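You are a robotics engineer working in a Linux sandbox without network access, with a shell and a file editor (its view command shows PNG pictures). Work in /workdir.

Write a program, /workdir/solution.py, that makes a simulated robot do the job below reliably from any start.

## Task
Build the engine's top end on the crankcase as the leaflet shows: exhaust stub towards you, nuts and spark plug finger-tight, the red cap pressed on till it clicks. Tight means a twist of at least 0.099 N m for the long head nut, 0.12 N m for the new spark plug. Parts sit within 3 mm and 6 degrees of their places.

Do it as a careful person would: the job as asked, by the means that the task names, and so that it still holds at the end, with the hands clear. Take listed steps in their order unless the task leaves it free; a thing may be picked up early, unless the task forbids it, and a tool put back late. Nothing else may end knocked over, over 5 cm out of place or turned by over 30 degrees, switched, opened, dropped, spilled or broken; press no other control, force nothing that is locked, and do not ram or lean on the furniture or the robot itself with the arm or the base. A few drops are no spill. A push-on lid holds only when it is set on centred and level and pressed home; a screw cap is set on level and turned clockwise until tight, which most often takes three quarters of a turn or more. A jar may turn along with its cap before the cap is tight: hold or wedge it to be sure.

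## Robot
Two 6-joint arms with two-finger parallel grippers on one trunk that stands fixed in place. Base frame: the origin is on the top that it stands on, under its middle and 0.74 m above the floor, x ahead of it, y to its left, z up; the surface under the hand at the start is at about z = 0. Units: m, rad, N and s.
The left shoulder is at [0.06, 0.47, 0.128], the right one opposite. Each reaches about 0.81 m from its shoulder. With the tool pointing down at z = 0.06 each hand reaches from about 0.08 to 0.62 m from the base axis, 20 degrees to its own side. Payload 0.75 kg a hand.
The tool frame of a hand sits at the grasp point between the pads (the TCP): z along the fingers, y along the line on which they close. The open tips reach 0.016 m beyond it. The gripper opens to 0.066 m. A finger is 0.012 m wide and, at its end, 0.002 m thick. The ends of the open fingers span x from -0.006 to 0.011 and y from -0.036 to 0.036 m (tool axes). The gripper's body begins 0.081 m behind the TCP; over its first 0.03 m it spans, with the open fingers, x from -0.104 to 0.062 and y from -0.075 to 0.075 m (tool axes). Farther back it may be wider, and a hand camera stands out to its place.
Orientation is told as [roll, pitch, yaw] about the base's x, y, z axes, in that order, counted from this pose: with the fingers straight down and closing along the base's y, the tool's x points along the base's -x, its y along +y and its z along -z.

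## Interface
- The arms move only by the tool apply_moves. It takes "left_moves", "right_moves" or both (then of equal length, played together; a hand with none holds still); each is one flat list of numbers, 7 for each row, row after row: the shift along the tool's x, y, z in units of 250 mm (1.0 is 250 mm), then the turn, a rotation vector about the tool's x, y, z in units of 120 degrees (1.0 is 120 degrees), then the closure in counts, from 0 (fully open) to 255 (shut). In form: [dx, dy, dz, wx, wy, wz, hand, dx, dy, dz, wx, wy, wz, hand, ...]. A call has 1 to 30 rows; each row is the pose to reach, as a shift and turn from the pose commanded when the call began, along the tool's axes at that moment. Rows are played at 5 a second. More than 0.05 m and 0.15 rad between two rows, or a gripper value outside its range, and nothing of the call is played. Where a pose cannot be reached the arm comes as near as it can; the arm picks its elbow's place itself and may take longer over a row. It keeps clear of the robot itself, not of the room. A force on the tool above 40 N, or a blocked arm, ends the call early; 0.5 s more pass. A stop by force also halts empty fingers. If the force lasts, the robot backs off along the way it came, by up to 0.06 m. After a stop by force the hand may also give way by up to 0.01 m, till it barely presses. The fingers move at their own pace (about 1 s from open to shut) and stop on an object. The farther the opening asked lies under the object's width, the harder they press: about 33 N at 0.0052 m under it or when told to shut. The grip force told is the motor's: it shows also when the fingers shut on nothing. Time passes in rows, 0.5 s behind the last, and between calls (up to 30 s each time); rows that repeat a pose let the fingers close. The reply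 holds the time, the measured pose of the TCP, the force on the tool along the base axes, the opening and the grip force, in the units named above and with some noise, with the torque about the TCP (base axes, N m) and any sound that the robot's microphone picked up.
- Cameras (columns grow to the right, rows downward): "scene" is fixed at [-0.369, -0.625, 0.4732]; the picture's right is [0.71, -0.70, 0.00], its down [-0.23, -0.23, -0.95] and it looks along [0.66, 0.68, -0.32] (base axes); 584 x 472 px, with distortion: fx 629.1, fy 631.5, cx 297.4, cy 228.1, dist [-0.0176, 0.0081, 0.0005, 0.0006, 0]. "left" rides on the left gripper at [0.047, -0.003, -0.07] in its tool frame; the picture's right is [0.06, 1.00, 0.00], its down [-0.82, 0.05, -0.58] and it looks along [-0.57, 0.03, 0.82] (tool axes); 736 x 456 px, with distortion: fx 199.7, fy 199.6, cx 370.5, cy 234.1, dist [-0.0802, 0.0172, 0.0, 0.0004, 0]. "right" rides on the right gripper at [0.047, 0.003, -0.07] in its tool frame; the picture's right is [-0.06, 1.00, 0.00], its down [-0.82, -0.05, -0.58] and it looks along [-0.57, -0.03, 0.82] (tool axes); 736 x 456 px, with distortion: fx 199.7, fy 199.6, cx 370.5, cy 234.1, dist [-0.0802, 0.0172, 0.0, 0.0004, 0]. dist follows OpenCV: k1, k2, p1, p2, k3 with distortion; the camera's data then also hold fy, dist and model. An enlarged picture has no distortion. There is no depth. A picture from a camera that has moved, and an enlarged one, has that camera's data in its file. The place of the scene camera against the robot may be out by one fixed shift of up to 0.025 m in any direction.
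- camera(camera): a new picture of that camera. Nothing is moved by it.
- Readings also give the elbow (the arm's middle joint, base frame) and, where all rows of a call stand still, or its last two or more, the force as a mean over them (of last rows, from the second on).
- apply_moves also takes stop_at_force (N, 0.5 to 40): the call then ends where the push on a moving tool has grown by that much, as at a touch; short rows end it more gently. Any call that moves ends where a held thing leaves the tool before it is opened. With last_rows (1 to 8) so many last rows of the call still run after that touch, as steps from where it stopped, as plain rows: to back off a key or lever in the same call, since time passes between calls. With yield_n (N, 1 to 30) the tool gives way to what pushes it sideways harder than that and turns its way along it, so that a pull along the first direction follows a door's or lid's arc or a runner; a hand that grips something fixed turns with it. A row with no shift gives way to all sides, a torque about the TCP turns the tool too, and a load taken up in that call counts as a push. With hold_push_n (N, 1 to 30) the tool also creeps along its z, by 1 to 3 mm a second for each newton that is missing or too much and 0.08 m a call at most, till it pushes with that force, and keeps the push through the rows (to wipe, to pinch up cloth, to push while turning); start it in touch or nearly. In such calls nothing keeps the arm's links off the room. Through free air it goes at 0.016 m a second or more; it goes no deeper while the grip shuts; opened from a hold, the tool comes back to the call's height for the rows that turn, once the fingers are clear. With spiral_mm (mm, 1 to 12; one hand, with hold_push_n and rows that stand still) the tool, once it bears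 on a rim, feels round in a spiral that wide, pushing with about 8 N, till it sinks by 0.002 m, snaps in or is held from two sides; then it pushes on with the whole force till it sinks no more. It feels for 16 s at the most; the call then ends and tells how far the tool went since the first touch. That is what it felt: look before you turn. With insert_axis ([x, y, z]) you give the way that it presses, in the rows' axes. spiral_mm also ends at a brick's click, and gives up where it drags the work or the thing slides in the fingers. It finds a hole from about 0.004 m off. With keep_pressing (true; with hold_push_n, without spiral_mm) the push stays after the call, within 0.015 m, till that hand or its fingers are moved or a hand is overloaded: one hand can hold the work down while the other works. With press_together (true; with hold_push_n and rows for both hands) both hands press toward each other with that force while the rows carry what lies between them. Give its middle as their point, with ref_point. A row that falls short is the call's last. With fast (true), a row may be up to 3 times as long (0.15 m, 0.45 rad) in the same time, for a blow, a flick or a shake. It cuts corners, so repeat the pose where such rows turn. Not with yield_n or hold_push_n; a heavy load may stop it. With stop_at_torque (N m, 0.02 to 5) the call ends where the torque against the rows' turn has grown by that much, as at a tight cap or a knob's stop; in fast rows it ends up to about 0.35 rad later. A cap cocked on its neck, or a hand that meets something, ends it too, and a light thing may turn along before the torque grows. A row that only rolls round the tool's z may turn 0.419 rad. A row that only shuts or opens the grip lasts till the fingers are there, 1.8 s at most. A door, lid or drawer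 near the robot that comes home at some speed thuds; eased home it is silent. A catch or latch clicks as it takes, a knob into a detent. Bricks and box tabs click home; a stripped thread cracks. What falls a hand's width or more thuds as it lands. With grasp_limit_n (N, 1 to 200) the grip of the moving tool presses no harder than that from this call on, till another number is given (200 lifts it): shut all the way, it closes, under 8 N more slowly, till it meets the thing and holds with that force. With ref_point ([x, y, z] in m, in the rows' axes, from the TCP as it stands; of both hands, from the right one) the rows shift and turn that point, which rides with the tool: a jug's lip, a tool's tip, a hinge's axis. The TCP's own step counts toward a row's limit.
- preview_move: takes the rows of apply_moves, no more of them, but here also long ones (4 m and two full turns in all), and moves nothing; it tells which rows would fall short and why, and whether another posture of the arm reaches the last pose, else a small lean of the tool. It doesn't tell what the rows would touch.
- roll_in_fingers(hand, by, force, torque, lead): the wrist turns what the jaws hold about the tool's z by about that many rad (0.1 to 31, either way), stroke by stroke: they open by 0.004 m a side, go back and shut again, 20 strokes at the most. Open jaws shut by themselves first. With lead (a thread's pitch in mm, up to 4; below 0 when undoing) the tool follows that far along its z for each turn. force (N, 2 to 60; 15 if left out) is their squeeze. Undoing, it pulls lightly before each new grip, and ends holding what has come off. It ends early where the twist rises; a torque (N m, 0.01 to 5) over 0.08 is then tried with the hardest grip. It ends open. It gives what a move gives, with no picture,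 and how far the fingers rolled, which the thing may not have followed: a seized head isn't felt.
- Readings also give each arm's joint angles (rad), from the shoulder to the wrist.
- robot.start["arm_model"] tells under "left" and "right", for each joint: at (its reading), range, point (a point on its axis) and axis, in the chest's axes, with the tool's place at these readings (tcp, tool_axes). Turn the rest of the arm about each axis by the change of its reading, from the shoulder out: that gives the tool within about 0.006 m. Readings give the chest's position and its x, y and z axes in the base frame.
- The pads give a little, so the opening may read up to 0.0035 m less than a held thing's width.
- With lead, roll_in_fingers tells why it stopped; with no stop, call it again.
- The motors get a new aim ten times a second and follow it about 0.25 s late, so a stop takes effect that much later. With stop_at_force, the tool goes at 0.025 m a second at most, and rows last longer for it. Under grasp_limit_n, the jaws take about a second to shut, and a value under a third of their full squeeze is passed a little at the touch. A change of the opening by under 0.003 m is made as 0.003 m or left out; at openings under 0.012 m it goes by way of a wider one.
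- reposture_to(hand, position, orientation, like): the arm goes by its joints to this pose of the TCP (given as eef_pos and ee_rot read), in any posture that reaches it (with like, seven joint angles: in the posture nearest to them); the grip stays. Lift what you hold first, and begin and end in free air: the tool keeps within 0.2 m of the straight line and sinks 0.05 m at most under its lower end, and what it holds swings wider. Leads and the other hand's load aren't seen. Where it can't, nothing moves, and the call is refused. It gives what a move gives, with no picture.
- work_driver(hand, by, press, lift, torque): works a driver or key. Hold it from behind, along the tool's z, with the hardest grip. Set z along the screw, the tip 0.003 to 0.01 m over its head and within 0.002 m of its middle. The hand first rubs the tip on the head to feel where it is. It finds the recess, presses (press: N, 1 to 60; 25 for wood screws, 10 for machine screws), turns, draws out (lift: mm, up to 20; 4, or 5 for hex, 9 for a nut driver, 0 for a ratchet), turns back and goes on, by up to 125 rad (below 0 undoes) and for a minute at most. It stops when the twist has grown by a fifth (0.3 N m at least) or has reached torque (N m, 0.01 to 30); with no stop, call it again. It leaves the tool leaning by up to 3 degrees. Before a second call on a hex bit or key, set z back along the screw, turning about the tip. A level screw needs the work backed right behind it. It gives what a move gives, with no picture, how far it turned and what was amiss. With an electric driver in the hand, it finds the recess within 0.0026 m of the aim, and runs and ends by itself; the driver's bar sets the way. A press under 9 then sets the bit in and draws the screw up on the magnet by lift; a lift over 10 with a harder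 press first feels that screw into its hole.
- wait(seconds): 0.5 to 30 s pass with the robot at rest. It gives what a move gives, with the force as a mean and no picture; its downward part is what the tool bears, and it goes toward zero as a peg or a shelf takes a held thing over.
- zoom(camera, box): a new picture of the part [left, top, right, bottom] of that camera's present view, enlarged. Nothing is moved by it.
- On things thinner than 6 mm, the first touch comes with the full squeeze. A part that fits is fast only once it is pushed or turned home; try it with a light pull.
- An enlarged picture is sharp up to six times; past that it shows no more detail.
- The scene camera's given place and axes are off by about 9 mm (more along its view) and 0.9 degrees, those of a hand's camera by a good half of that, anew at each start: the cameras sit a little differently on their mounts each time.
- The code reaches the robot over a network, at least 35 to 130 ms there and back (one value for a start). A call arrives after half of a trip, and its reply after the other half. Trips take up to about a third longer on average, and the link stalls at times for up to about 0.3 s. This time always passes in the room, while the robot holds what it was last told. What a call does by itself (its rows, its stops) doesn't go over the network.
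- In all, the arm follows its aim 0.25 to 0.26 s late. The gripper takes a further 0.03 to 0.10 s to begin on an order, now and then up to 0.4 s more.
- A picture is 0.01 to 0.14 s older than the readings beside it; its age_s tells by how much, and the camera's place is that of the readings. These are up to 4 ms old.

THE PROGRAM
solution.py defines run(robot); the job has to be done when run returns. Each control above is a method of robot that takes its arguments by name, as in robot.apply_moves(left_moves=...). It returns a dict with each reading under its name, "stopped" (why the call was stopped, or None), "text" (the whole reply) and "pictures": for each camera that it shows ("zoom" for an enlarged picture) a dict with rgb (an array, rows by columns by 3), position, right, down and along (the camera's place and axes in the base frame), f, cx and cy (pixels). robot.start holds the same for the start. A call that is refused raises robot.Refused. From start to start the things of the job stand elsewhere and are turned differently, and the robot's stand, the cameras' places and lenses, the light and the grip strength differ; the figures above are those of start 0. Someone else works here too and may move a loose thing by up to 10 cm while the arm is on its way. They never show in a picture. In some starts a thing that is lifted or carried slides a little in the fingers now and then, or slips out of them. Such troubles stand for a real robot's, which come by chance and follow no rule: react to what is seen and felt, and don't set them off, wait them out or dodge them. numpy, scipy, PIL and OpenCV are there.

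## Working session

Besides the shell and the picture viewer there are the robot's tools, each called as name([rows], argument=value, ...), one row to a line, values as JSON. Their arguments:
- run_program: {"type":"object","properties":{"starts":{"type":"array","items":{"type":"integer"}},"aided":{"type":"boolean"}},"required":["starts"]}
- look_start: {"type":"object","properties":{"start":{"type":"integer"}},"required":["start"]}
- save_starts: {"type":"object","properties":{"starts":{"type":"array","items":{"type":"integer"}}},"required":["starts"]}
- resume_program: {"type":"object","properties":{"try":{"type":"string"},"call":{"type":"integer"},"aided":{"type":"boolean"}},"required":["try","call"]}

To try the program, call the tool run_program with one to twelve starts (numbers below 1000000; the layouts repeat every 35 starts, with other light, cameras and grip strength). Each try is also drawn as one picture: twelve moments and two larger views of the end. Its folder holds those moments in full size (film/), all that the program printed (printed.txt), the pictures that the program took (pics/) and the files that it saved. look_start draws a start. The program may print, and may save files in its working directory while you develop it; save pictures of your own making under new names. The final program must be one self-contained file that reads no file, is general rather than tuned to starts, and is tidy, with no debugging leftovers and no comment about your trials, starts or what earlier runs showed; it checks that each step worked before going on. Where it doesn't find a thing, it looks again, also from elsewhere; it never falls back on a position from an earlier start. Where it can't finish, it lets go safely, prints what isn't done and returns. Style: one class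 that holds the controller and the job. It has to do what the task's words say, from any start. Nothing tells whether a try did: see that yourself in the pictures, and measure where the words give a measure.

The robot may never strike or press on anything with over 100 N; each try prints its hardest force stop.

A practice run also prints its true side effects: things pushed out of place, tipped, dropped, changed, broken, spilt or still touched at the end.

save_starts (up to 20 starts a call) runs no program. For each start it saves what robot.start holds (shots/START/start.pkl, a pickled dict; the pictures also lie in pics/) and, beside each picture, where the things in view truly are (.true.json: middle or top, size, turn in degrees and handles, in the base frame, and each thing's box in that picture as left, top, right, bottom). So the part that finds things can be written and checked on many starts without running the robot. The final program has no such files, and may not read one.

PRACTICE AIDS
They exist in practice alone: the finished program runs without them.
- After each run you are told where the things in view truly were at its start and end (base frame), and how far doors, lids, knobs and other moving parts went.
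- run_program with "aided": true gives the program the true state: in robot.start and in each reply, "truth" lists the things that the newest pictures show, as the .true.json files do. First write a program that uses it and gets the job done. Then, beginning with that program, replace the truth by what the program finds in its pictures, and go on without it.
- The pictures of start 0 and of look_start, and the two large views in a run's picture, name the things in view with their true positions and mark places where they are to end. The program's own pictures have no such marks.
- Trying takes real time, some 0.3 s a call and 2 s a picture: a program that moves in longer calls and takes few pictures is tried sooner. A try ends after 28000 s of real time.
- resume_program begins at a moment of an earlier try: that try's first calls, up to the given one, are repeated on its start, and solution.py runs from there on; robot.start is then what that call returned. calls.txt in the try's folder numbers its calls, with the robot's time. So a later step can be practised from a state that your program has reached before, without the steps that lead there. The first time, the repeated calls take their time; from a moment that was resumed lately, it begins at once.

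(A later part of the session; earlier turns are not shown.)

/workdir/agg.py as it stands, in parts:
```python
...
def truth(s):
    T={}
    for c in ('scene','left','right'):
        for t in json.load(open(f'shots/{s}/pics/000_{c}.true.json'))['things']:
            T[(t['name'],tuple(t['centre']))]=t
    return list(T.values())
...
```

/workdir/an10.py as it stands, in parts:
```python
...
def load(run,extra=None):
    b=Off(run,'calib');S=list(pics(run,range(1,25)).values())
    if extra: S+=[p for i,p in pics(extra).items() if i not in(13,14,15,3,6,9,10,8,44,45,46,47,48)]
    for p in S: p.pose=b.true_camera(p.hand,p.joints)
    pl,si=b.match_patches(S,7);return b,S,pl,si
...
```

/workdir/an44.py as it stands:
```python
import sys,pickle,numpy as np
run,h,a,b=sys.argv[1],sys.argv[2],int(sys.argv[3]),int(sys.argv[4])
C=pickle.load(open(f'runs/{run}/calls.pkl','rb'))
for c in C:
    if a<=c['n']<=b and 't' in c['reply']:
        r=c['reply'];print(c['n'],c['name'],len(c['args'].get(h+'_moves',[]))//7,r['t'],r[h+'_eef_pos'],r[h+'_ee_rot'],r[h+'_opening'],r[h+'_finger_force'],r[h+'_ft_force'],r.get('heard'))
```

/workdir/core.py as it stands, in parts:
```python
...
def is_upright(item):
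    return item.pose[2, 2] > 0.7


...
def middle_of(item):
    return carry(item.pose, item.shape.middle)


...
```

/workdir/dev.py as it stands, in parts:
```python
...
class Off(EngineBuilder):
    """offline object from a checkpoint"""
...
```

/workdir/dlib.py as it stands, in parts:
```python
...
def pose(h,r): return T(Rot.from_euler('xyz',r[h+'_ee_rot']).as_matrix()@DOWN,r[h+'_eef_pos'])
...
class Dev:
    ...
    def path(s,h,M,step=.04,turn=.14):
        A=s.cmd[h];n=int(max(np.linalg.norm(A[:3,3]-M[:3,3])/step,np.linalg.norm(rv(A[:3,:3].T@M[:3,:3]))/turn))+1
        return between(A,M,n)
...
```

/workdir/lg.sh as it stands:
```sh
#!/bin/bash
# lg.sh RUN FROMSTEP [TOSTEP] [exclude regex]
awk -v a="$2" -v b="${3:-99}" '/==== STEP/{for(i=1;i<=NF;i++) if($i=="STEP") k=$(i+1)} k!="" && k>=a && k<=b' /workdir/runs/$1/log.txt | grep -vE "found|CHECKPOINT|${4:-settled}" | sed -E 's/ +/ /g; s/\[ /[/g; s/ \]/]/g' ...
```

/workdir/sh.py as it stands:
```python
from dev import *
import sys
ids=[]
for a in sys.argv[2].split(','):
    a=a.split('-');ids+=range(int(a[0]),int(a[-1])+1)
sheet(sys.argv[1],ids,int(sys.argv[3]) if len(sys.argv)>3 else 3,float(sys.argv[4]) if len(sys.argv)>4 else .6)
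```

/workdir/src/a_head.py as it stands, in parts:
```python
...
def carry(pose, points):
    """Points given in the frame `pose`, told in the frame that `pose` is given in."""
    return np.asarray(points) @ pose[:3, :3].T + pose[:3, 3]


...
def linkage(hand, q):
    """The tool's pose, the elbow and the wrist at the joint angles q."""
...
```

```bash
cd /workdir; W=170 ./lg.sh 027_start0 14 17 "settled|studs 0" | head -190
```

```text
[1317 p285] ==== STEP 14 nut
[1320 p286] examine nut [0.66, 0.25, 0.13, 0.67, 0.37, 0.4] False [0.4085 -0.0215 0.0071]
[1320 p286] plan nut right 9.65 240 [0.7 0.84 1.09 0.6 1.2 1.46] [1.47 0.31 2.28 -2.84 0.37 2.95]
[1320 p286] plan nut left 6.64 36 [-1.39 0.54 1.46 -0.02 1.13 -2.19] [-1.06 0.76 0.51 -0.02 1.86 0.5]
[1320 p286] plan nut right 3.18 168 [0.7 0.84 1.09 0.6 1.2 1.46] [0.66 0.77 1.36 1.13 0.92 -1.85]
[1320 p286] plan nut left 11.66 24 [-0.91 1.08 0.45 -0.02 1.6 -1.18] [-1.06 0.76 0.51 -0.02 1.86 0.5]
[1320 p286] plan nut right 3.27 168 [0.7 0.84 1.09 0.6 1.2 1.46] [0.54 0.8 1.3 0.99 1.23 -1.98]
[1320 p286] plan nut right 6.68 24 [0.87 0.79 1.02 -0.04 1.3 1.41] [1.09 0.75 0.55 -0.04 1.81 2.67]
[1320 p286] plan nut right 3.42 168 [0.7 0.84 1.09 0.6 1.2 1.46] [0.75 0.9 1.11 1.07 0.91 -1.67]
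[1320 p286] plan nut left 6.09 24 [-0.84 0.79 1.01 -0.02 1.33 -1.11] [-1.06 0.76 0.51 -0.02 1.86 0.5]
[1320 p286] plan nut right 4.04 240 [0.61 0.91 1.12 0.96 1.28 -1.93] [1.46 0.58 1.56 -0.54 0.46 -2.32]
[1320 p286] plan nut left 5.77 36 [-1.24 0.29 1.88 -0.02 0.96 -1.78] [-1.06 0.76 0.51 -0.02 1.86 0.5]
[1320 p286] plan nut right 3.83 240 [0.61 0.91 1.12 0.96 1.28 -1.93] [1.35 0.83 1.09 0.61 1.09 1.64]
[1320 p286] plan nut left 5.89 24 [-1.5 0.19 2.04 -0.02 0.91 -1.52] [-1.06 0.76 0.51 -0.02 1.86 0.5]
[1320 p286] plan nut right 3.83 240 [0.7 0.84 1.09 0.6 1.2 1.46] [0.85 0.99 0.94 0.99 0.65 -1.35]
[1320 p286] plan nut left 5.86 24 [-0.73 0.68 1.22 -0.02 1.24 0.3] [-1.06 0.76 0.51 -0.02 1.86 0.5]
[1324 p287] look nut [0.63] [2.1 1. -0.1 8. 5.6 1.]
[1326 p288] look nut [0.64] [0.3 -0.9 -0.5 2.1 3. -0.]
[1333 p289] look nut [0.74] [-0.2 0.4 -0.4 -0.8 -0.7 -0.9]
[1334 p289] closed 0.0139 [0. 0.1 0.5 5.1 -1. -0.4]
[1337 p290] look nut [0.89, 0.65, 0.84, 0.3] [-0.4 -0.2 -0.2 0.9 -7.2 -8.9]
[1340 p290] pressed 1.5 [-0.6 0.3 0.7] [-2.1, -0.3, 6.6] 
[1346 p291] examine nut [0.54, 0.41, 0.35, 0.31, 0.31] True [0.4182 0.0594 0.0121]
[1346 p291] plan nut left 6.07 24 [-0.84 0.78 1.02 -0.02 1.33 -1.11] [-1.06 0.76 0.51 -0.02 1.86 0.5]
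[1349 p292] look nut [0.55] [-0.2 -0.4 0.3 0. 0. -23.2]
[1351 p293] look nut [0.55] [-0. -0.2 -0.1 0. 0. -0.7]
[1357 p294] look nut [0.61] [0.1 -0.1 0.1 0. 0. -3.4]
[1358 p294] closed 0.0121 [-0.7 -0.6 -0.5 -2.9 1.6 3.9]
[1361 p295] look nut [0.79, 0.67, 0.66, 0.3] [-0.5 -0.1 -0. 4.4 1. -0.5]
[1368 p297] look nut [0.88, 0.75, 0.75, 0.27] [-0.5 -0.1 -0. 4.5 0.5 0.1]
[1378 p298] lowered [1. 4.9 -1.7] [8.7, -17.7, 6.4]
[1380 p298] twist 0.01 12.1 [2.6 4.6 -4.2] -0.02 [0.45 1.93]
[1383 p299] hexagon 0.14 * [30.4 38. 164.8] 0.47
[1392 p299] OUT OF REACH [-1.0429 0.6747 0.6264 -0.0205 1.8176 2.8]
[1393 p299] twist -0.25 0.0 [-0.7 0.8 -14.1] -0.02 [0.6 1.84]
[1396 p300] hexagon 0.17 0 [29.2 37.5 162.9] -0.04
[1399 p302] look nut [0.22, 0.24] [-0.4 -0.5 7.7 10.3 -4.4 0.]
[1399 p302] over seat nut True 8.7
[1399 p302] TROUBLE the nut does not show between the fingers
[1403 p302] plan nut left 6.08 12 [-1.05 0.7 0.63 -0.02 1.8 1.19] [-1.05 0.7 0.63 -0.02 1.8 1.19]
[1407 p303] hexagon 0.21 * [29.5 37.3 161.] 0.22
[1416 p303] twist 0.01 0.0 [0.6 0.8 1.9] 0.06 [0.63 1.81]
[1419 p304] hexagon 0.12 * [30.8 38.3 161.1] 0.62
[1422 p306] look nut [0.21, 0.15] [0.1 -0.5 -3.8 -6.9 8.7 0.4]
[1422 p306] over seat nut True -2.8
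[1422 p306] TROUBLE the nut does not show between the fingers
[1426 p306] plan nut left 5.28 12 [-1.05 0.7 0.63 -0.02 1.8 0.7] [-1.05 0.7 0.63 -0.02 1.8 0.7]
[1430 p307] hexagon 0.23 0 [30.1 39.2 159.5] -0.03
[1439 p307] twist 0.01 0.0 [0.3 1. 2.1] 0.05 [0.63 1.8]
[1442 p308] hexagon 0.14 * [30.1 36.2 157.5] -0.07
[1445 p310] look nut [0.23, 0.19] [-0. 0.1 1.2 -1. 2.5 0.3]
[1445 p310] over seat nut True 2.2
[1445 p310] TROUBLE the nut does not show between the fingers
[1449 p310] plan nut left 5.31 12 [-1.05 0.7 0.64 -0.02 1.8 0.7] [-1.05 0.7 0.64 -0.02 1.8 0.7]
[1453 p311] hexagon 0.22 0 [29.9 39.2 158.6] -0.01
[1462 p311] twist 0.01 0.0 [1. 0.8 1.9] 0.05 [0.63 1.8]
[1465 p312] hexagon 0.12 * [30.9 38.6 159.6] 0.61
[1468 p314] look nut [0.19, 0.13] [-0.1 -0.6 -2.5 -2.2 1.7 0.]
[1468 p314] over seat nut False 1.0
[1472 p316] look nut [0.15, 0.1] [0.5 -1.2 3.2 0.4 1.1 0.5]
[1472 p316] over seat nut False 1.0
[1472 p316] TROUBLE the nut is not on the engine
[1480 p317] examine nut [0.7, 0.17, 0.12, 0.7, 0.42, 0.49] False [0.4088 -0.2737 0.016]
[1480 p317] plan nut right 8.91 528 [0.29 0.6 1.5 0.39 1.45 0.71] [1.47 0.31 2.28 -2.84 0.37 2.95]
[1480 p317] plan nut left 6.64 36 [-1.39 0.54 1.46 -0.02 1.13 -2.19] [-1.06 0.76 0.51 -0.02 1.86 0.5]
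[1480 p317] plan nut right 2.42 168 [0.29 0.6 1.5 0.39 1.45 0.71] [0.66 0.77 1.36 1.13 0.92 -1.85]
[1480 p317] plan nut left 11.66 24 [-0.91 1.08 0.45 -0.02 1.6 -1.18] [-1.06 0.76 0.51 -0.02 1.86 0.5]
[1480 p317] plan nut right 2.51 168 [0.29 0.6 1.5 0.39 1.45 0.71] [0.54 0.8 1.3 0.99 1.23 -1.98]
[1480 p317] plan nut right 6.68 24 [0.87 0.79 1.02 -0.04 1.3 1.41] [1.09 0.75 0.55 -0.04 1.81 2.67]
[1480 p317] plan nut right 2.65 168 [0.29 0.6 1.5 0.39 1.45 0.71] [0.75 0.9 1.11 1.07 0.91 -1.67]
[1480 p317] plan nut left 6.09 24 [-0.84 0.79 1.01 -0.02 1.33 -1.11] [-1.06 0.76 0.51 -0.02 1.86 0.5]
[1480 p317] plan nut right 4.31 528 [0.22 0.79 1.33 0.56 1.74 -2.47] [1.46 0.58 1.56 -0.54 0.46 -2.32]
[1480 p317] plan nut left 5.77 36 [-1.24 0.29 1.88 -0.02 0.96 -1.78] [-1.06 0.76 0.51 -0.02 1.86 0.5]
[1480 p317] plan nut right 4.11 528 [0.22 0.79 1.33 0.56 1.74 -2.47] [1.35 0.83 1.09 0.61 1.09 1.64]
[1480 p317] plan nut left 5.89 24 [-1.5 0.19 2.04 -0.02 0.91 -1.52] [-1.06 0.76 0.51 -0.02 1.86 0.5]
[1483 p318] look nut [0.69] [-0.2 1.8 0. 6.8 10. -2.6]
[1485 p319] look nut [0.71] [-0.2 -0.2 -0.7 3. 5.2 -1.]
[1490 p320] look nut [0.78] [0.4 0.4 0.1 0.4 1.4 0.6]
[1491 p320] closed 0.0139 [0. -0.4 -0.1 6.5 1.5 -2.5]
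[1494 p321] look nut [0.84, 0.81, 0.75, 0.31] [-0.3 -0.2 0.5 3.1 -4.9 -3.]
[1496 p321] pressed 1.5 [0.3 -0.3 -0.] [-6.7, -8.0, 5.5] thud
[1502 p322] examine nut [0.59, 0.46, 0.43, 0.34, 0.36] True [0.4198 0.0582 0.0122]
[1502 p322] plan nut left 6.09 24 [-0.84 0.79 1. -0.02 1.34 -1.12] [-1.06 0.76 0.51 -0.02 1.86 0.5]
[1505 p323] look nut [0.55] [-0.7 -0.3 0.1 0. 0. -14.3]
[1507 p324] look nut [0.58] [0.9 -0.1 0.3 0. 0. 6.5]
[1517 p325] look nut [0.62] [-0.8 -0. -0.4 0. 0. -1.9]
[1518 p325] closed 0.0121 [1.2 0.5 1.4 -3.3 0.7 1.1]
[1521 p326] look nut [0.85, 0.75, 0.72, 0.36] [-0.5 0. 0.1 6.3 4.3 2.2]
[1528 p328] look nut [0.82, 0.72, 0.7, 0.37] [-0.4 -0.2 0.1 -29. -3.7 4.7]
[1538 p329] lowered [-0.4 3.2 -7.7] [13.0, -22.4, 12.0]
[1540 p329] twist 0.0 12.1 [-0.3 -2. -1.1] 0.07 [0.41 1.93]
[1543 p330] hexagon 0.44 * [27.8 27.1 159.9] 0.01
[1551 p330] stopped left stopped in row 24 (left hand): the torque grew by the amount asked; the commanded pose is now the measured one
[1551 p330] twist 1.35 0.0 [14.3 9.7 -9.2] -0.04 [0.47 1.9]
[1554 p331] hexagon 0.7 * [28.2 26.5 166.1] 0.25
[1580 p331] tighten False [0.03, 0.01, 0.01, 0.01, 0.0, 0.03, -0.01, 0.07, 0.07, 0.01, 0.04, 0.03, 0.03, 0.07, 0.01, 0.1, 0.01, 0.06, 0.02] 12.1 
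[1583 p332] hexagon 0.79 0 [28.4 27. 167.] 0.28
[1592 p332] twist 0.0 12.1 [-0.2 -0.3 -1.7] 0.02 [0.48 1.87]
[1595 p333] hexagon 0.87 0 [27.7 26.5 166.3] 0.01
[1602 p333] twist 0.01 12.1 [0.7 0. -1.1] 0.01 [0.48 1.87]
[1605 p334] hexagon 0.87 0 [27.8 26.4 164.8] 0.0
[1614 p334] twist 0.01 12.1 [0.2 0.7 -1.4] 0.05 [0.47 1.88]
[1617 p335] hexagon 0.87 0 [27.9 26.6 163.9] 0.0
[1626 p335] twist 0.01 12.1 [1. -0.9 -3.5] 0.07 [0.51 1.85]
[1629 p336] hexagon 0.86 0 [27.6 26.3 162.9] 0.01
[1638 p336] twist 0.0 12.1 [1.2 0.5 -3.5] 0.07 [0.51 1.85]
[1641 p337] hexagon 0.85 0 [28.1 26.8 162.5] 0.01
[1644 p337] stopped left stopped in row 15 (left hand): the torque grew by the amount asked; the commanded pose is now the measured one
[1644 p337] twist 3.28 12.1 [-0.2 0.3 -0.2] -0.16 [0.49 1.87]
[1647 p338] hexagon 0.89 0 [28.1 27.6 161.6] -0.0
[1657 p338] tighten True [0.19, 0.25, 0.26] 12.1 
[1660 p339] hexagon 0.84 0 [28.2 27.6 161.8] -0.1
[1661 p339] ==== STEP 15 nut
[1701 p357] board 0.83 0.56 [0.3256 -0.2308 -0.002] 0.6974549
[1704 p358] examine nut [0.55, 0.17, 0.18, 0.57, 0.43, 0.34] False [0.4024 0.1934 0.0074]
[1704 p358] plan nut left 5.25 216 [-0.36 0.46 1.8 -0.79 1. -1.14] [-1.17 0.36 2.18 -1.99 0.57 2.44]
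[1704 p358] plan nut right 1.91 36 [1.42 0.55 1.47 -0.04 1.1 0.65] [1.14 0.36 1.21 -0.04 1.54 -0.42]
[1704 p358] plan nut left 4.97 216 [-0.36 0.46 1.8 -0.79 1. -1.14] [-0.68 0.67 1.56 -1.39 0.7 1.91]
[1704 p358] plan nut left 5.26 216 [-0.36 0.46 1.8 -0.79 1. -1.14] [-0.72 0.91 1.09 -1.13 0.96 1.7]
[1704 p358] plan nut right 1.4 24 [0.87 0.79 1.02 -0.04 1.3 1.15] [1.14 0.36 1.21 -0.04 1.54 -0.42]
[1704 p358] plan nut left 5.06 216 [-0.36 0.46 1.8 -0.79 1. -1.14] [-0.99 0.48 1.94 -1.13 1.15 2.34]
[1704 p358] plan nut right 1.27 36 [1.47 0.74 1.11 -0.04 1.25 0.45] [1.14 0.36 1.21 -0.04 1.54 -0.42]
[1704 p358] plan nut left 4.96 216 [-0.36 0.46 1.8 -0.79 1. -1.14] [-0.57 0.58 1.74 -1.43 0.77 2.06]
[1704 p358] plan nut left 5.07 216 [-0.36 0.46 1.8 -0.79 1. -1.14] [-0.8 0.49 1.92 -1.01 1.26 2.39]
[1704 p358] plan nut right 3.41 36 [1.38 1. 0.64 -0.04 1.48 -0.7] [1.14 0.36 1.21 -0.04 1.54 -0.42]
[1707 p359] look nut [0.63] [-1. -1.5 0.2 -1.4 1.3 -1.5]
[1709 p360] look nut [0.69] [0.4 1. -0.6 -0.1 0.2 1.7]
[1712 p361] look nut [0.71] [-0.1 -0.5 -0.5 -1. 1.7 -0.3]
[1713 p361] closed 0.0139 [0.6 -0.3 0.5 5.4 4.1 -1.6]
[1717 p362] look nut [0.81, 0.75, 0.82, 0.33] [0. -0.5 -0.3 24.4 -11.6 -5.4]
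[1719 p362] pressed 1.5 [-0.4 -0.3 0.6] [0.2, -2.1, 8.6] 
[1726 p363] examine nut [0.59, 0.59, 0.28, 0.32, 0.36] True [0.12 0.0602 0.0121]
[1726 p363] plan nut right 1.27 36 [1.47 0.74 1.11 -0.04 1.25 0.45] [1.14 0.36 1.21 -0.04 1.54 -0.42]
[1730 p364] look nut [0.65] [-1. 1. 0.4 0. 0. -27.4]
[1732 p365] look nut [0.7] [-0.3 -0.1 0.5 0. 0. 7.6]
[1740 p366] look nut [0.75] [0.3 0.1 0.3 0. 0. -1.7]
[1741 p366] closed 0.0121 [-0. 0.5 -0.2 -4.3 3. -4.3]
[1744 p367] look nut [0.68, 0.6, 0.53, 0.47] [0.2 -0.4 0.1 1.9 7.4 3.5]
[1750 p369] look nut [0.65, 0.54, 0.6, 0.46] [0.6 -0.2 -0.5 9. -5.7 2.3]
[1754 p370] lowered [0.6 0.5 6.6] [8.0, 17.7, 15.5]
[1755 p370] lowered [0.6 0.4 11.4] [8.0, 16.1, 17.5]
[1758 p370] lowered [0.3 0.4 1.1] [8.1, 20.2, 12.1]
[1760 p370] twist 0.01 12.1 [-0. -0.1 -0.6] 0.04 [1.21 1.54]
[1763 p371] hexagon 0.86 0 [-27.6 -28.4 168.2] 0.0
[1770 p371] twist 0.01 12.1 [-0.8 0.7 -1.4] 0.07 [1.21 1.54]
[1773 p372] hexagon 0.83 0 [-28. -28.3 166.7] 0.01
[1777 p372] twist 0.01 12.1 [-0.6 0.3 -1.1] 0.07 [1.21 1.54]
[1780 p373] hexagon 0.83 0 [-28.2 -28.2 165.2] -0.0
[1786 p373] twist 0.0 12.1 [0.1 -0.8 -2.] 0.06 [1.21 1.54]
[1789 p374] hexagon 0.83 0 [-28.4 -28.3 164.2] 0.0
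[1794 p374] twist 0.01 12.1 [-0. -0.4 -0.2] 0.04 [1.21 1.54]
[1797 p375] hexagon 0.84 0 [-28. -28.7 163.8] 0.0
[1801 p375] twist 0.0 12.1 [-0.8 0.2 -0.2] 0.01 [1.21 1.54]
[1804 p376] hexagon 0.84 0 [-28.4 -28.5 163.5] 0.0
[1809 p376] twist 0.01 12.1 [-0.3 0.3 -1.1] 0.09 [1.21 1.54]
[1812 p377] hexagon 0.84 0 [-28.2 -28.4 162.] 0.0
[1817 p377] stopped right stopped in row 8 (right hand): the torque grew by the amount asked; the commanded pose is now the measured one
[1817 p377] twist 4.29 12.1 [0.6 -0.5 0.2] -0.13 [1.21 1.54]
[1820 p378] hexagon 0.71 0 [-28.2 -28.5 162.9] 0.01
[1830 p378] tighten True [0.18, 0.22, 0.26] 12.2 
[1833 p379] hexagon 0.74 0 [-28.8 -28.6 162.9] -0.05
[1834 p379] ==== STEP 16 plug
[1837 p380] examine plug [0.51, 0.18, 0.12, 0.51, 0.27, 0.51, 0.5] False [0.1613 -0.1159 0.0118]
[1837 p380] plan plug right 5.47 216 [0.94 0.22 2.22 0.92 0.78 -2.46] [1.34 0.25 2.28 2.59 0.33 0.38]
[1837 p380] plan plug right 2.84 36 [1.42 0.53 1.46 -0.04 1.12 0.65] [1.11 0.52 0.93 -0.04 1.66 0.6]
[1837 p380] plan plug right 4.0 144 [0.85 0.3 2.19 1.04 0.94 -2.64] [0.67 0.76 1.21 0.83 0.96 1.6]
[1837 p380] plan plug right 4.25 144 [0.85 0.3 2.19 1.04 0.94 -2.64] [1.17 0.12 2.33 1.47 0.4 1.18]
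[1837 p380] plan plug right 2.49 36 [1.39 0.36 1.75 -0.04 1. 0.37] [1.11 0.52 0.93 -0.04 1.66 0.6]
[1837 p380] plan plug right 4.14 144 [0.85 0.3 2.19 1.04 0.94 -2.64] [0.8 0.79 1.16 0.76 0.7 1.94]
[1837 p380] plan plug right 4.01 144 [0.85 0.3 2.19 1.04 0.94 -2.64] [1.03 0.2 2.2 0.93 0.99 0.95]
[1837 p380] plan plug right 2.03 24 [1.47 0.18 2.03 -0.04 0.91 1.76] [1.11 0.52 0.93 -0.04 1.66 0.6]
[1837 p380] plan plug right 7.93 264 [0.88 0.37 2.04 0.85 1.08 -2.29] [1.37 0.53 1.65 0.57 0.2 2.43]
[1837 p380] plan plug right 4.88 192 [0.92 0.23 2.21 0.93 0.78 0.66] [0.88 0.88 1.06 0.99 0.6 -1.33]
[1837 p380] plan plug right 3.91 144 [0.85 0.3 2.19 1.04 0.94 -2.64] [0.58 0.64 1.42 0.88 0.96 1.44]
[1837 p380] plan plug right 2.63 24 [0.84 0.84 0.89 -0.04 1.38 0.86] [1.11 0.52 0.93 -0.04 1.66 0.6]
[1840 p381] look plug [0.52] [2.4 -1. 0.7 19.9 -1.7 0.1]
[1842 p382] look plug [0.67] [0.4 -0.8 -1.5 0.2 -3.9 2.2]
[1849 p383] look plug [0.66] [0.1 -0.1 -0.8 0.1 -1.2 -0.5]
[1850 p383] closed 0.0095 [1.2 0.4 0.7 -3.3 5.4 1.2]
[1853 p384] look plug [0.65, 0.6, 0.55, 0.46] [-0.6 0.9 0.3 23.5 34.5 -1.2]
[1855 p384] pressed 1.5 [-0.3 -0.6 -0.] [2.9, 0.5, 12.3] 
[1861 p385] examine plug [0.56, 0.58, 0.54, 0.57, 0.55] True [0.0991 -0.1212 0.0317]
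[1861 p385] plan plug right 2.04 24 [1.47 0.18 2.03 -0.04 0.9 1.53] [1.11 0.52 0.93 -0.04 1.66 0.6]
[1864 p386] look plug [0.43] [-0.5 0.8 0.8 0. 0. 31.7]
[1866 p387] look plug [0.46] [-0.8 0.4 0.8 0. 0. 9.6]
[1871 p388] look plug [0.57] [0. -0.1 0.8 0. 0. 1.1]
[1872 p388] closed 0.022 [-0.5 0.3 -1.3 -3. -2.8 1.4]
[1876 p389] look plug [0.67, 0.64, 0.52, 0.45] [1.2 0.1 0.3 7.3 -26.5 -2.5]
[1882 p391] look plug [0.62, 0.58, 0.48, 0.41] [0.9 0. 0.1 8.9 -25.2 5.6]
[1890 p392] lowered [-0. -0.2 1.3] [12.0, 25.8, 8.6]
```

```bash
cd /workdir; grep -n "p29[5-9]\]" runs/027_start0/log.txt | cut -c1-150; python an44.py 027_start0 left 1362 1380 | cut -c1-140;  python sh.py 027_start0 296,297,298,299,302,330 3 0.6
```

```text
701:[1361 p295] look nut [0.79, 0.67, 0.66, 0.3] [-0.5 -0.1 -0.   4.4  1.  -0.5]
702:[1362 p296] studs 0.51 [-0.5 -1.2  0.6  0.3  0.7  9.4]
703:[1367 p296]   settled 3 [ 1.  -2.   2.   4.7  4.2  0. ]
704:[1368 p297] look nut [0.88, 0.75, 0.75, 0.27] [-0.5 -0.1 -0.   4.5  0.5  0.1]
705:[1369 p298] studs 0.44 [ 0.  -0.1 -0.2  2.1  2.6 -2. ]
706:[1377 p298]   settled 8 [  5.8  -4.1   8.3 -22.6 -14.5   7.7]
707:[1378 p298] lowered [ 1.   4.9 -1.7] [8.7, -17.7, 6.4]
708:[1380 p298] twist 0.01 12.1 [ 2.6  4.6 -4.2] -0.02 [0.45 1.93]
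709:[1383 p299] hexagon 0.14 * [ 30.4  38.  164.8] 0.47
710:[1389 p299]   settled 5 [  8.    4.8  -3.9  16.8 -36.2 820.4]
711:[1392 p299] OUT OF REACH [-1.0429  0.6747  0.6264 -0.0205  1.8176  2.8   ]
712:[1393 p299] twist -0.25 0.0 [ -0.7   0.8 -14.1] -0.02 [0.6  1.84]
1363 apply_moves 9 1870.4 [0.3196, -0.0011, 0.2144] [-0.007, 0.054, 1.545] 0.0121 32.8 [-9.1, 16.5, -7.1] None
1364 apply_moves 1 1871.2 [0.3208, -0.0026, 0.2075] [-0.003, 0.049, 1.547] 0.0121 33.4 [-6.7, 14.2, -5.2] None
1365 reposture_to 0 1872.1 [0.3197, -0.0022, 0.2054] [0.003, 0.035, 1.546] 0.0121 33.2 [-9.0, 16.9, -7.6] None
1366 reposture_to 0 1872.9 [0.3188, -0.0014, 0.2051] [0.007, 0.028, 1.547] 0.0121 32.7 [-11.5, 23.4, -10.6] None
1367 reposture_to 0 1873.7 [0.3192, -0.0013, 0.2044] [0.009, 0.021, 1.546] 0.0121 32.9 [-1.8, 4.0, 1.2] None
1370 reposture_to 0 1874.9 [0.319, -0.0014, 0.2031] [0.014, 0.016, 1.543] 0.0121 32.8 [8.3, -16.2, 18.1] None
1371 reposture_to 0 1875.7 [0.319, 0.0028, 0.1976] [0.026, -0.009, 1.546] 0.0122 32.7 [9.5, -14.1, 21.7] None
1372 reposture_to 0 1876.5 [0.3201, 0.0019, 0.1973] [0.026, -0.005, 1.547] 0.0121 32.8 [-8.6, 18.4, 5.1] None
1373 reposture_to 0 1877.3 [0.3211, -0.0006, 0.1907] [0.026, -0.002, 1.548] 0.0122 33.2 [13.2, -16.7, 20.6] None
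1374 reposture_to 0 1878.2 [0.3205, 0.0003, 0.1963] [0.021, 0.0, 1.548] 0.0122 33.3 [9.8, -10.3, -6.4] None
1375 reposture_to 0 1879.1 [0.3147, -0.001, 0.1968] [0.03, -0.002, 1.538] 0.0122 33.1 [9.0, -14.0, 18.0] None
1376 reposture_to 0 1879.9 [0.315, -0.0011, 0.1968] [0.033, -0.005, 1.534] 0.0121 32.9 [-0.8, -3.1, 11.6] None
1377 reposture_to 0 1880.7 [0.3149, 0.0, 0.1962] [0.033, -0.009, 1.536] 0.0122 32.8 [7.3, -17.5, 21.0] None
1378 reposture_to 0 1881.6 [0.3211, 0.001, 0.1952] [0.021, -0.003, 1.546] 0.0121 32.6 [8.7, -17.7, 6.4] None
1379 apply_moves 30 1891.8 [0.3234, 0.0032, 0.1841] [-0.039, -0.014, -2.595] 0.0121 32.7 [7.5, -11.7, 0.9] None
1380 apply_moves 9 1894.2 [0.3246, 0.0057, 0.1914] [-0.003, -0.031, 2.44] 0.0121 32.9 [3.5, -3.5, 1.0] None
```

View /workdir/v/a.png

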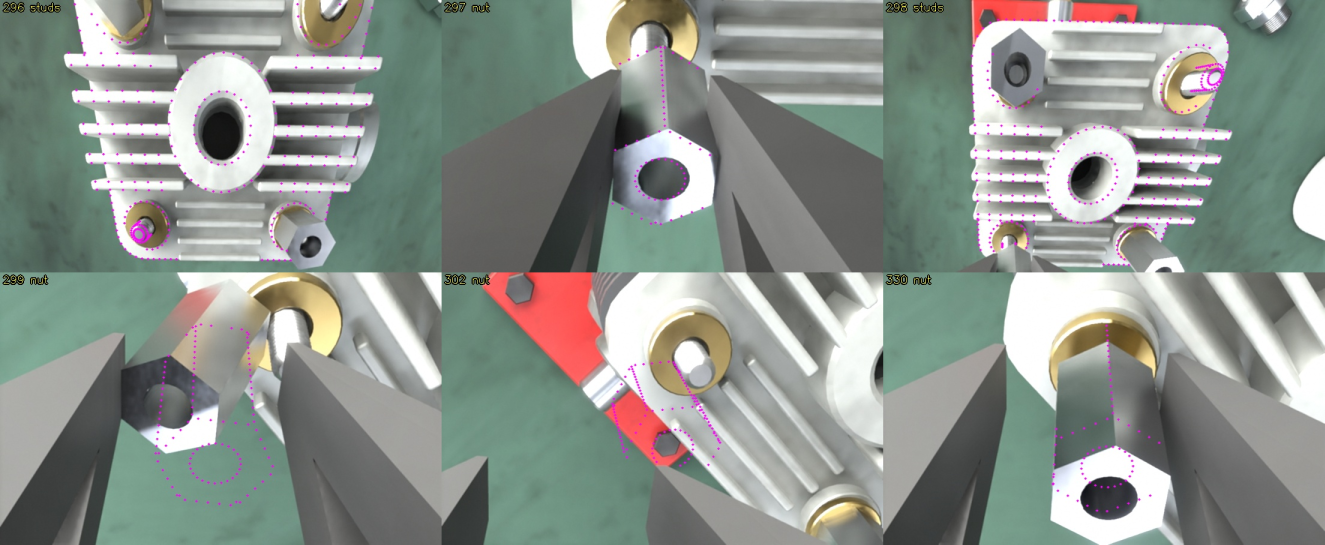

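```bash
cd /workdir; grep -h "out of reach" runs/027_start*/calls_full.txt | cut -c1-420 | head -4; sed -n 345,372p runs/027_start14/log.txt | cut -c1-170; python an44.py 027_start14 right 658 668 | cut -c1-140; python - <<'EOF'
import sys; sys.path.insert(0,'/workdir')
from dev import *
q=np.array([ 1.9391,-0.0358,2.6007,-0.554,1.0853,-0.4706]);T,e,w=linkage('right',q);print(T,e,w)
print(carry(T,[[-.1,0,-.12],[.05,0,-.08]]))
EOF
```

```text
1392 apply_moves {'stop_at_torque': 0.1} 1921.5 ['left hand out of reach, approached as far as the arm can: row 5 (row 5: joint 6 at its end (1 is at the shoulder); short by 0.001 m and 0.122 rad)', 'stops so far: 6, the hardest at 40 N']
664 apply_moves {} 898.1 ["right hand out of reach, approached as far as the arm can: row 2 (row 2: the arm would meet the robot's body; short by 0.007 m and 0.0 rad)"]
969 apply_moves {} 1405.6 ["right hand out of reach, approached as far as the arm can: row 2 (row 2: the arm would meet the robot's body; short by 0.006 m and 0.0 rad)"]
985 apply_moves {} 1427.5 ["right hand out of reach, approached as far as the arm can: row 1 (row 1: the arm would meet the robot's body; short by 0.005 m and 0.0 rad)"]
[629 p172] look washer [0.81, 0.73, 0.8, 0.66] [-0.4  0.4 -0.  -2.3  0.1 -0. ]
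[630 p173] studs 0.44 [-0.9  0.   1.7  1.1 -1.2  3. ]
[634 p173]   settled 2 [-0.3  0.4  1.   3.7 -3.2  1.6]
[635 p174] look washer [0.81, 0.74, 0.76, 0.3] [-0.5  0.4  0.   0.4 -0.9  0. ]
[636 p175] studs 0.4 [-0.5 -0.4 -0.1 -0.2 -1.4 -5.1]
[637 p175]   settled 1 [-0.3 -0.1 -0.1  2.5 -7.4  3.1]
[638 p175] lowered [ 0.3 -0.1  1.9] [9.3, 22.8, 5.9]
[643 p176] studs 0.41 [-1.  -0.2  0.9  0.3 -0.4  1.6]
[644 p177] look washer [0.77, 0.69] [ 0.3  0.1 -1.8 -1.1  0.  -0. ]
[644 p177] over seat washer True -0.8
[644 p177] ==== STEP 12 nut
[648 p178] examine nut [0.54, 0.21, 0.11, 0.53, 0.37, 0.45] False [0.1482 0.0556 0.007 ]
[648 p178] TROUBLE no arm gets at the nut
[656 p179] examine nut [0.46, 0.18, 0.1, 0.46, 0.45, 0.36] False [ 0.1104 -0.3156  0.0072]
[656 p179] plan nut right 4.54 168 [ 1.93 -0.03  2.6  -0.56  1.08 -0.48] [ 0.7   0.68  1.54  1.22  0.9  -1.95]
[656 p179] plan nut left 2.03 36 [-0.97  0.9   0.8  -0.01  1.45 -0.22] [-1.21  0.32  1.26 -0.01  1.57  0.33]
[656 p179] plan nut right 4.1 168 [ 1.93 -0.03  2.6  -0.56  1.08 -0.48] [ 0.79  0.8   1.31  1.16  0.87 -1.78]
[656 p179] plan nut left 1.14 24 [-0.91  0.69  1.2  -0.01  1.26 -1.2 ] [-1.21  0.32  1.26 -0.01  1.57  0.33]
[656 p179] plan nut right 4.39 168 [ 1.93 -0.03  2.6  -0.56  1.08 -0.48] [ 1.    0.28  2.32  1.36  0.96 -2.46]
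[656 p179] plan nut right 4.44 168 [ 1.93 -0.03  2.6  -0.56  1.08 -0.48] [ 0.87  0.96  0.99  1.05  0.88 -1.55]
[656 p179] plan nut left 1.03 24 [-0.83  0.54  1.47 -0.01  1.14 -1.12] [-1.21  0.32  1.26 -0.01  1.57  0.33]
[659 p180] look nut [0.61] [-1.5 -1.1  0.3  0.5 -2.9  2.3]
[661 p181] look nut [0.57] [ 0.2 -0.2 -0.3 -0.1  2.3 -1.1]
[663 p181]   settled 2 [ 0.4 -0.1 -1.1  8.6  1.6  8.3]
[664 p181] OUT OF REACH [ 1.9391 -0.0358  2.6007 -0.554   1.0853 -0.4706]
[666 p181] TROUBLE the right arm was stopped on its way
[673 p182] examine nut [0.4, 0.14, 0.09, 0.39, 0.39, 0.29] False [ 0.2598 -0.3388  0.0074]
[673 p182] plan nut right 3.7 192 [0.44 0.33 2.04 0.13 1.39 0.2 ] [ 0.7   0.68  1.54  1.22  0.91 -1.95]
658 apply_moves 22 891.6 [0.1003, -0.3052, 0.1319] [-0.031, 0.638, 2.772] 0.0257 0.0 [0.7, 0.0, 5.2] None
660 apply_moves 16 895.5 [0.0951, -0.3058, 0.0364] [-0.021, 0.633, 2.785] 0.0257 0.0 [1.2, 1.0, 6.8] None
662 reposture_to 0 896.3 [0.0959, -0.3059, 0.0353] [-0.021, 0.632, 2.785] 0.0257 0.1 [-3.2, 4.2, 2.6] None
663 reposture_to 0 897.1 [0.0974, -0.3082, 0.0367] [-0.014, 0.644, 2.786] 0.0257 0.0 [1.8, -2.6, -3.3] None
664 apply_moves 3 898.1 [0.0965, -0.3067, 0.0321] [-0.012, 0.641, 2.787] 0.0257 0.2 [-1.0, 0.0, 5.9] None
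665 reposture_to 0 898.8 [0.0965, -0.3068, 0.0319] [-0.014, 0.64, 2.785] 0.0257 0.0 [2.1, -2.6, -0.9] None
666 reposture_to 0 899.6 [0.0965, -0.3066, 0.032] [-0.014, 0.64, 2.784] 0.0257 0.1 [2.2, -2.2, -1.1] None
667 reposture_to 0 900.4 [0.0964, -0.3065, 0.032] [-0.016, 0.64, 2.784] 0.0257 0.0 [2.1, -2.7, -1.3] None
668 apply_moves 0 901.1 [0.0963, -0.3063, 0.0321] [-0.016, 0.64, 2.784] 0.0257 0.1 [2.2, -2.3, -1.1] None
[[ 0.7534 -0.3288  0.5695  0.0973]
 [-0.2735 -0.9443 -0.1833 -0.3081]
 [ 0.598  -0.0176 -0.8013  0.0182]
 [ 0.      0.      0.      1.    ]] [ 0.0423 -0.4241  0.43  ] [-0.0166 -0.2715  0.1785]
[[-0.0464 -0.2588  0.0546]
 [ 0.0894 -0.3071  0.1122]]
```

```bash
cd /workdir; for f in an40.py an41.py an42.py an43.py agg.py ed.py; do echo "## $f"; cat $f | cut -c1-220 | head -40; done; ls v/*.pkl | head -40 | tr '\n' ' '
```

```text
## an40.py
from dev import *
b=Off('023_start1','s6');P=pics('023_start1',[113,114,116,117])
h=[t for t in b.things if t.kind=='head'][0]
for p in P.values(): p.fingers=fingers_of(p.tool,.036)
p=P[113]
best=None
# head in tool frame: nominal grasp
g=b.grasp_at([0,0,25],0,0,10,31)
ims=[]
for i in (113,114,117):
    p=P[i];res=[]
    for dz in (-8,-4,0,4,8):
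      for ry in (-.15,0,.15):
        it=thing('head',p.tool@frame([0,0,dz*MM],about_y(ry))@inverse(g.pose))
        s=b.fit(it,[p],freedom([3,1,3],[2,6,4],p.tool[:3,:3]),5*MM)
        res.append((s,it))
    s,it=max(res,key=lambda r:r[0])
    T=inverse(p.tool)@it.pose@g.pose
    print(i,round(s,2),(T[:3,3]*1e3).round(1),np.degrees(turn_of(T[:3,:3])).round(1),sorted([round(r[0],2) for r in res])[::-1][:6])
    ims.append(overlay(b,p,[it]))
grid(ims,3,'v/a.png',.75)
## an41.py
from dev import *
import sys
for run,cp,c0,c1 in (('023_start0','s2',250,260),('023_start14','s2',0,0)):
    b=Off(run,cp);C=pickle.load(open(f'runs/{run}/calls.pkl','rb'))
    if not c1: c1=C[-1]['n'];c0=c1-10
    bar=[t for t in b.things if t.kind=='barrel'][0];b.forget(bar)
    for c in C:
        if c0<=c['n']<=c1 and c['name'] not in('zoom','camera'):
            b.reading=c['reply']
            for hand in SIDE:
                if hand+'_moves' in c['args'] or c['args'].get('hand')==hand:
                    T=b.tool(hand);print(c['n'],hand,b.told_joints(hand).round(2),(T[:3,3]*1e3).round(),T[:3,2].round(2),c['reply'][hand+'_ft_force'],len(c['args'].get(hand+'_moves',[]))//7,(c['reply']['stopped'] or '')[
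# force vs q3 in all runs
R=[]
for run in ('023_start0','023_start1','023_start14','022_start1','022_start14','022_start0'):
    try: C=pickle.load(open(f'runs/{run}/calls.pkl','rb'))
    except: continue
    for c in C:
        for hand in SIDE:
            if hand+'_moves' in c['args']:
                r=c['reply'];R.append((r[hand+'_joint angles'][3],np.linalg.norm(r[hand+'_ft_force']),r[hand+'_joint angles'][5]))
R=np.array(R)
for a,z in zip([0,.45,.55,.7,.9,1.1,1.4],[.45,.55,.7,.9,1.1,1.4,3]):
    m=(R[:,0]>=a)&(R[:,0]<z)
    if m.any(): print(a,z,m.sum(),np.percentile(R[m,1],[50,90,100]).round(1))
## an42.py
from dev import *
def dbg(run,cp,call,hand,goal,grip=None,forget=None):
    b=Off(run,cp);C={c['n']:c for c in pickle.load(open(f'runs/{run}/calls.pkl','rb'))}
    b.reading=C[call]['reply']
    if forget:
        it=[t for t in b.things if t.kind==forget][0];b.forget(it)
        b.arms[hand].grip=thing(forget,inverse(b.grasp_at([0,0,25],0,0,10,31).pose))
    q=b.told_joints(hand);goal=b.reach(hand,b.park_pose(hand)) if goal is None else goal
    print(run,q.round(2),b.tool(hand)[:3,3].round(3),b.opening(hand))
    g=lambda q:b.gaps(hand,q,b.opening(hand),b.arms[hand].grip,floor=TRAVEL_FLOOR)
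    for nm,e in (('goal',goal),('r1',q-[0,.13,0,0,0,0]),('r2',q-[0,.26,0,0,0,0]),('tuck',np.array([q[0],-.35,1.75,0,1.6,q[5]]))):
        print(nm,[(round(g(q+(e-q)*s).min()*1e3),int(g(q+(e-q)*s).argmin())) for s in np.linspace(0,1,12)])
    print([t.kind for t in b.things if t.kind=='foreign'],g(goal).round(3))
dbg('024_start14','s6',453,'left',None,forget='head')
dbg('024_start14','s3',302,'left',None)
dbg('024_start0','s3',294,'left',None)
## an43.py
from dev import *
import core
run='026_start1';b=Off(run,'s16');P=pics(run,[26,29,31,32,33,34,39,41,43,45])
def mk(R=11,z0=21.5,z1=32,rc=5.5,zc=62,rt=2.8,zt=69,rb=9,zb=14,rth=6.8):
    H=polygon(circle(R)[2::4],1.5) if len(circle(R))==24 else None
    a=np.radians(np.arange(30,390,60));C=np.c_[R*np.cos(a),R*np.sin(a)];H=polygon(C,1.5)
    return shape([prism(circle(rth),0,zb),prism(circle(rb),zb,z0),prism(H,z0,z1),prism(circle(rc),z1,zc),prism(circle(rt),zc,zt-.7)],
      [flanks(rth,2,zb-1),flanks(rb,zb,z0),rim(circle(rb),zb),rim(H,z0),rim(H,z1)]+[line([*c,z0],[*c,z1],spacing=1.5) for c in C]+[flanks(rc,z1+1,zc),rim(circle(rc),zc),flanks(rt,zc,zt-1),rim(circle(rt-.6),zt)])
E0=b.engine.pose
poses={}
for i,p in P.items():
    p.fingers=fingers_of(p.tool,.022 if i<30 else .032)
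    if i<30: c=[b.resting('plug',[.2005,.1891],y,True,r).pose for y in np.arange(0,6.28,.1) for r in (np.pi/2,)]
    elif i<35: c=[frame([.1381,.0601,0],about_z(y)) for y in np.arange(0,1.04,.15)]
    else: c=[E0@frame([0,0,{39:.1637,41:.1612,43:.159,45:.159}[i]],about_z(y)) for y in np.arange(0,1.04,.15)]
    if i==29: c=[poses[26]]
    r=[]
    for T in c:
        it=thing('plug',T,mk());r.append((b.fit(it,[p],b.play_of(it,2),3*MM),it.pose))
    s,poses[i]=max(r,key=lambda x:x[0]);print(i,round(s,2),poses[i][:3,3].round(4))
par=dict(R=11.4,z0=21,z1=30.5,rc=5.5,zc=60,rt=3,zt=68.5,rb=9.3,zb=13.5,rth=6.8)
def score(par,upd=False):
    S=0
    for i,p in P.items():
        it=thing('plug',poses[i],mk(**par));S+=b.fit(it,[p],b.play_of(it,.5)*np.r_[1,1,.5,1,1,1],1.2*MM)
        if upd: poses[i]=it.pose
    return S/len(P)
for rnd in range(3):
  for k in ('R','z0','z1','rc','zc','rt','zt'):
    st=.15 if k[0] in 'Rr' else .4
    v=[par[k]+st*d for d in range(-3,4)];s=[score({**par,k:x}) for x in v];par[k]=v[int(np.argmax(s))]
    if rnd>1: print(k,par[k],np.round(s,3))
    score(par,True)
ims=[overlay(b,P[i],[thing('plug',poses[i],mk(**par))],crop=450) for i in P]
grid(ims,5,'v/a.png',.8)
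## agg.py
import json,pickle,numpy as np
def truth(s):
    T={}
    for c in ('scene','left','right'):
        for t in json.load(open(f'shots/{s}/pics/000_{c}.true.json'))['things']:
            T[(t['name'],tuple(t['centre']))]=t
    return list(T.values())
if __name__=='__main__':
  import collections
  by=collections.defaultdict(list)
  for s in range(35):
    st=pickle.load(open(f'shots/{s}/start.pkl','rb'))
    T=truth(s)
    for t in T: by[t['name']].append((s,t))
    p=st['pictures']
    print(s,np.round(p['scene']['position'],2),round(p['scene']['f']),p['scene']['rgb'].shape[:2],round(p['left']['f']),round(p['right']['f']),p['left']['rgb'].shape[:2],np.round(st['left_eef_pos'],2),np.round(st['right_
  for k,v in by.items():
    c=np.array([t['centre'] for s,t in v])
    print(k,len(v),c.min(0),c.max(0),set(tuple(t['size']) for s,t in v),collections.Counter(t['tilt'] for s,t in v),collections.Counter(tuple(t['foot_top_z']) for s,t in v))
  print(st.keys(), p['left'].keys())
## ed.py
def sub(p,a,b):
    p='/workdir/src/'+p;s=open(p).read();assert a in s,(p,a);open(p,'w').write(s.replace(a,b))
def between(p,a,b,new):
    p='/workdir/src/'+p;s=open(p).read();i=s.index(a);j=s.index(b,i) if b else len(s);open(p,'w').write(s[:i]+new+s[j:])
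v/adj1.pkl v/adj12.pkl v/adj14.pkl v/adj2.pkl v/adj22.pkl v/adj23.pkl v/adj26.pkl v/adj29.pkl v/adj33.pkl v/adj4.pkl v/adj5.pkl v/adj8.pkl v/large0.pkl v/poses7.pkl v/things1.pkl v/things12.pkl v/things14.pkl v/things2.pkl v/things22.pkl v/things23.pkl v/things26.pkl v/things29.pkl v/things33.pkl v/things4.pkl v/things5.pkl v/things8.pkl 
```

```bash
cd /workdir; cat src/d_calib.py | sed -n 1,60p
```

```text
    # ---- calibration on the bench top's pattern ----

    def survey_poses(self, hand):
        """Tool poses high over the bench that see all of it and turn every joint."""
        stations = [(0.30, 0.46, 0.25, 0, 10, 0), (0.41, 0.46, 0.26, 20, 10, -20), (0.42, 0.38, 0.27, 30, 5, -140),
                    (0.42, 0.26, 0.27, 25, -20, -130), (0.40, 0.10, 0.26, 10, -20, -30), (0.31, 0.20, 0.29, 0, 20, 40),
                    (0.30, 0.06, 0.26, 0, -15, 20), (0.20, 0.06, 0.26, -5, -15, -60), (0.17, 0.10, 0.25, -25, -5, -130),
                    (0.16, 0.24, 0.25, -10, 0, -170), (0.24, 0.20, 0.27, 0, -40, -120), (0.32, 0.28, 0.29, 45, -10, -10),
                    (0.22, 0.30, 0.28, -15, 15, 50), (0.14, 0.22, 0.27, -30, 10, 0), (0.30, 0.36, 0.27, 25, 35, -60)]
        poses = []
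        for x, y, z, ahead, outward, yaw in stations:
            lean = turn(np.radians([outward * SIDE[hand], -ahead, 0]))
            poses.append(frame([x, y * SIDE[hand], z], lean @ about_z(np.radians(yaw) * SIDE[hand]) @ POINT_DOWN))
        return poses

    def park_pose(self, hand):
        return frame([0.27, 0.47 * SIDE[hand], 0.28], POINT_DOWN)

    def swing_to(self, hand, pose):
        q = self.joints_for(hand, pose)
        self.play(hand, self.rows_along(hand, [q]) + [q])

    def survey(self):
        pictures = []
        for hand in SIDE:
            self.swing_to(hand, self.park_pose(hand))
        for hand in SIDE:
            for pose in self.survey_poses(hand):
                self.swing_to(hand, pose)
                pictures.append(self.picture(hand))
            self.swing_to(hand, self.park_pose(hand))
        return pictures

    @staticmethod
    def tint(rgb):
        """Colour without brightness: the logarithms of red and of blue over green."""
        level = np.log(rgb.astype(np.float32) + 6)
        return np.stack([level[..., 0] - level[..., 1], level[..., 2] - level[..., 1]], -1)

    def bench_mask(self, picture):
        tint = self.tint(cv2.GaussianBlur(picture.rgb, (0, 0), 1.0))
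        return np.linalg.norm(tint - self.arms[picture.hand].bench_tint, axis=-1) < 0.14

    def learn_bench_tint(self, hand, pictures):
        """The bench's green is the commonest colour in the upper part of a hand's pictures."""
        tints = np.concatenate([self.tint(cv2.GaussianBlur(p.rgb[:170, 150:-150], (0, 0), 1.5))[::3, ::3].reshape(-1, 2)
                                for p in pictures if p.hand == hand])
        counts, reds, blues = np.histogram2d(*tints.T, bins=100, range=[[-1, 1], [-1, 1]])
        red, blue = np.unravel_index(cv2.GaussianBlur(counts, (0, 0), 2).argmax(), counts.shape)
        self.arms[hand].bench_tint = np.float32([reds[red] + 0.01, blues[blue] + 0.01])

    def bench_pattern(self, picture, grid):
        """The bench's mottling as seen from above, where it shows, and how finely it is resolved there."""
        rays = grid - picture.pose[:3, 3].astype(np.float32)
        distance = np.linalg.norm(rays, axis=-1)
        steep = picture.pose[2, 3] / distance
        pixels = project(picture, grid)
        clear = cv2.erode(self.bench_mask(picture).astype(np.uint8), np.ones((5, 5), np.uint8))
        mask = (sample(clear, pixels) * (rays @ picture.pose[:3, 2] > 0.4 * distance) * (steep > 0.42)).astype(np.float32)
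        level = sample(np.log(picture.rgb.mean(-1, dtype=np.float32) + 5), pixels) * mask
```

```bash
cd /workdir; python - <<'EOF'
import sys; sys.path.insert(0,'/workdir')
from dev import *
import agg
for s in (14,):
    T=agg.truth(s)
    print(T[0])
    b=Off(f'021_start{s}','calib')
    th=pickle.load(open(f'v/things{s}.pkl','rb'))
    print(type(th))
    for t in T: print(t['name'],t['centre'],t.get('turn',t.get('yaw')),t['tilt'],t['size'])
    for t in (th if isinstance(th,list) else th[0]): print(t.kind,middle_of(t).round(3),round(np.degrees(np.arctan2(t.pose[1,0],t.pose[0,0]))),round(np.degrees(np.arctan2(t.pose[1,2],t.pose[0,2]))),is_upright(t))
EOF
```

```text
{'name': 'grey base gasket', 'centre': [0.129, 0.285, 0.016], 'size': [0.076, 0.076, 0.002], 'yaw': -94.0, 'tilt': 0, 'foot_top_z': [0.015, 0.017], 'box': [681, -190, 977, 31]}
<class 'list'>
grey base gasket [0.129, 0.285, 0.016] -94.0 0 [0.076, 0.076, 0.002]
copper head gasket [0.414, 0.33, 0.016] -85.0 0 [0.076, 0.076, 0.002]
black cylinder barrel [0.355, 0.189, 0.035] 128.0 0 [0.082, 0.112, 0.07]
finned cylinder head [0.352, 0.054, 0.015] -71.0 0 [0.084, 0.084, 0.03]
hollow dowel [0.098, -0.081, 0.007] 147.0 0 [0.01, 0.01, 0.014]
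thick washer [0.258, -0.112, 0.021] -90.0 0 [0.016, 0.016, 0.003]
hollow dowel [0.256, 0.188, 0.007] 44.0 0 [0.01, 0.01, 0.014]
thick washer [0.258, -0.156, 0.021] -90.0 0 [0.016, 0.016, 0.003]
hollow dowel [0.18, 0.086, 0.005] 72.0 90 [0.01, 0.01, 0.014]
thick washer [0.258, -0.2, 0.021] -90.0 0 [0.016, 0.016, 0.003]
hollow dowel [0.137, -0.176, 0.007] -65.0 0 [0.01, 0.01, 0.014]
thick washer [0.258, -0.244, 0.021] -90.0 0 [0.016, 0.016, 0.003]
long head nut [0.26, -0.341, 0.007] 94.0 90 [0.013, 0.015, 0.024]
long head nut [0.147, 0.053, 0.007] 131.0 90 [0.013, 0.015, 0.024]
long head nut [0.361, -0.326, 0.007] -89.0 90 [0.013, 0.015, 0.024]
long head nut [0.108, -0.318, 0.007] 64.0 90 [0.013, 0.015, 0.024]
mast [0.   0.   0.45] 0 0 True
arm base [0.06  0.47  0.085] 0 0 True
arm base [ 0.06  -0.47   0.085] 0 0 True
leaflet [ 0.558 -0.02   0.13 ] -3 0 True
crankcase [0.246 0.022 0.086] 0 0 True
board [ 0.289 -0.176  0.012] 0 0 True
barrel [0.355 0.19  0.035] -143 0 True
head [0.353 0.055 0.015] 19 0 True
head gasket [0.414 0.332 0.016] 5 0 True
holder [0.414 0.332 0.007] 5 0 True
base gasket [0.129 0.287 0.016] 86 0 True
holder [0.129 0.287 0.008] 176 0 True
```

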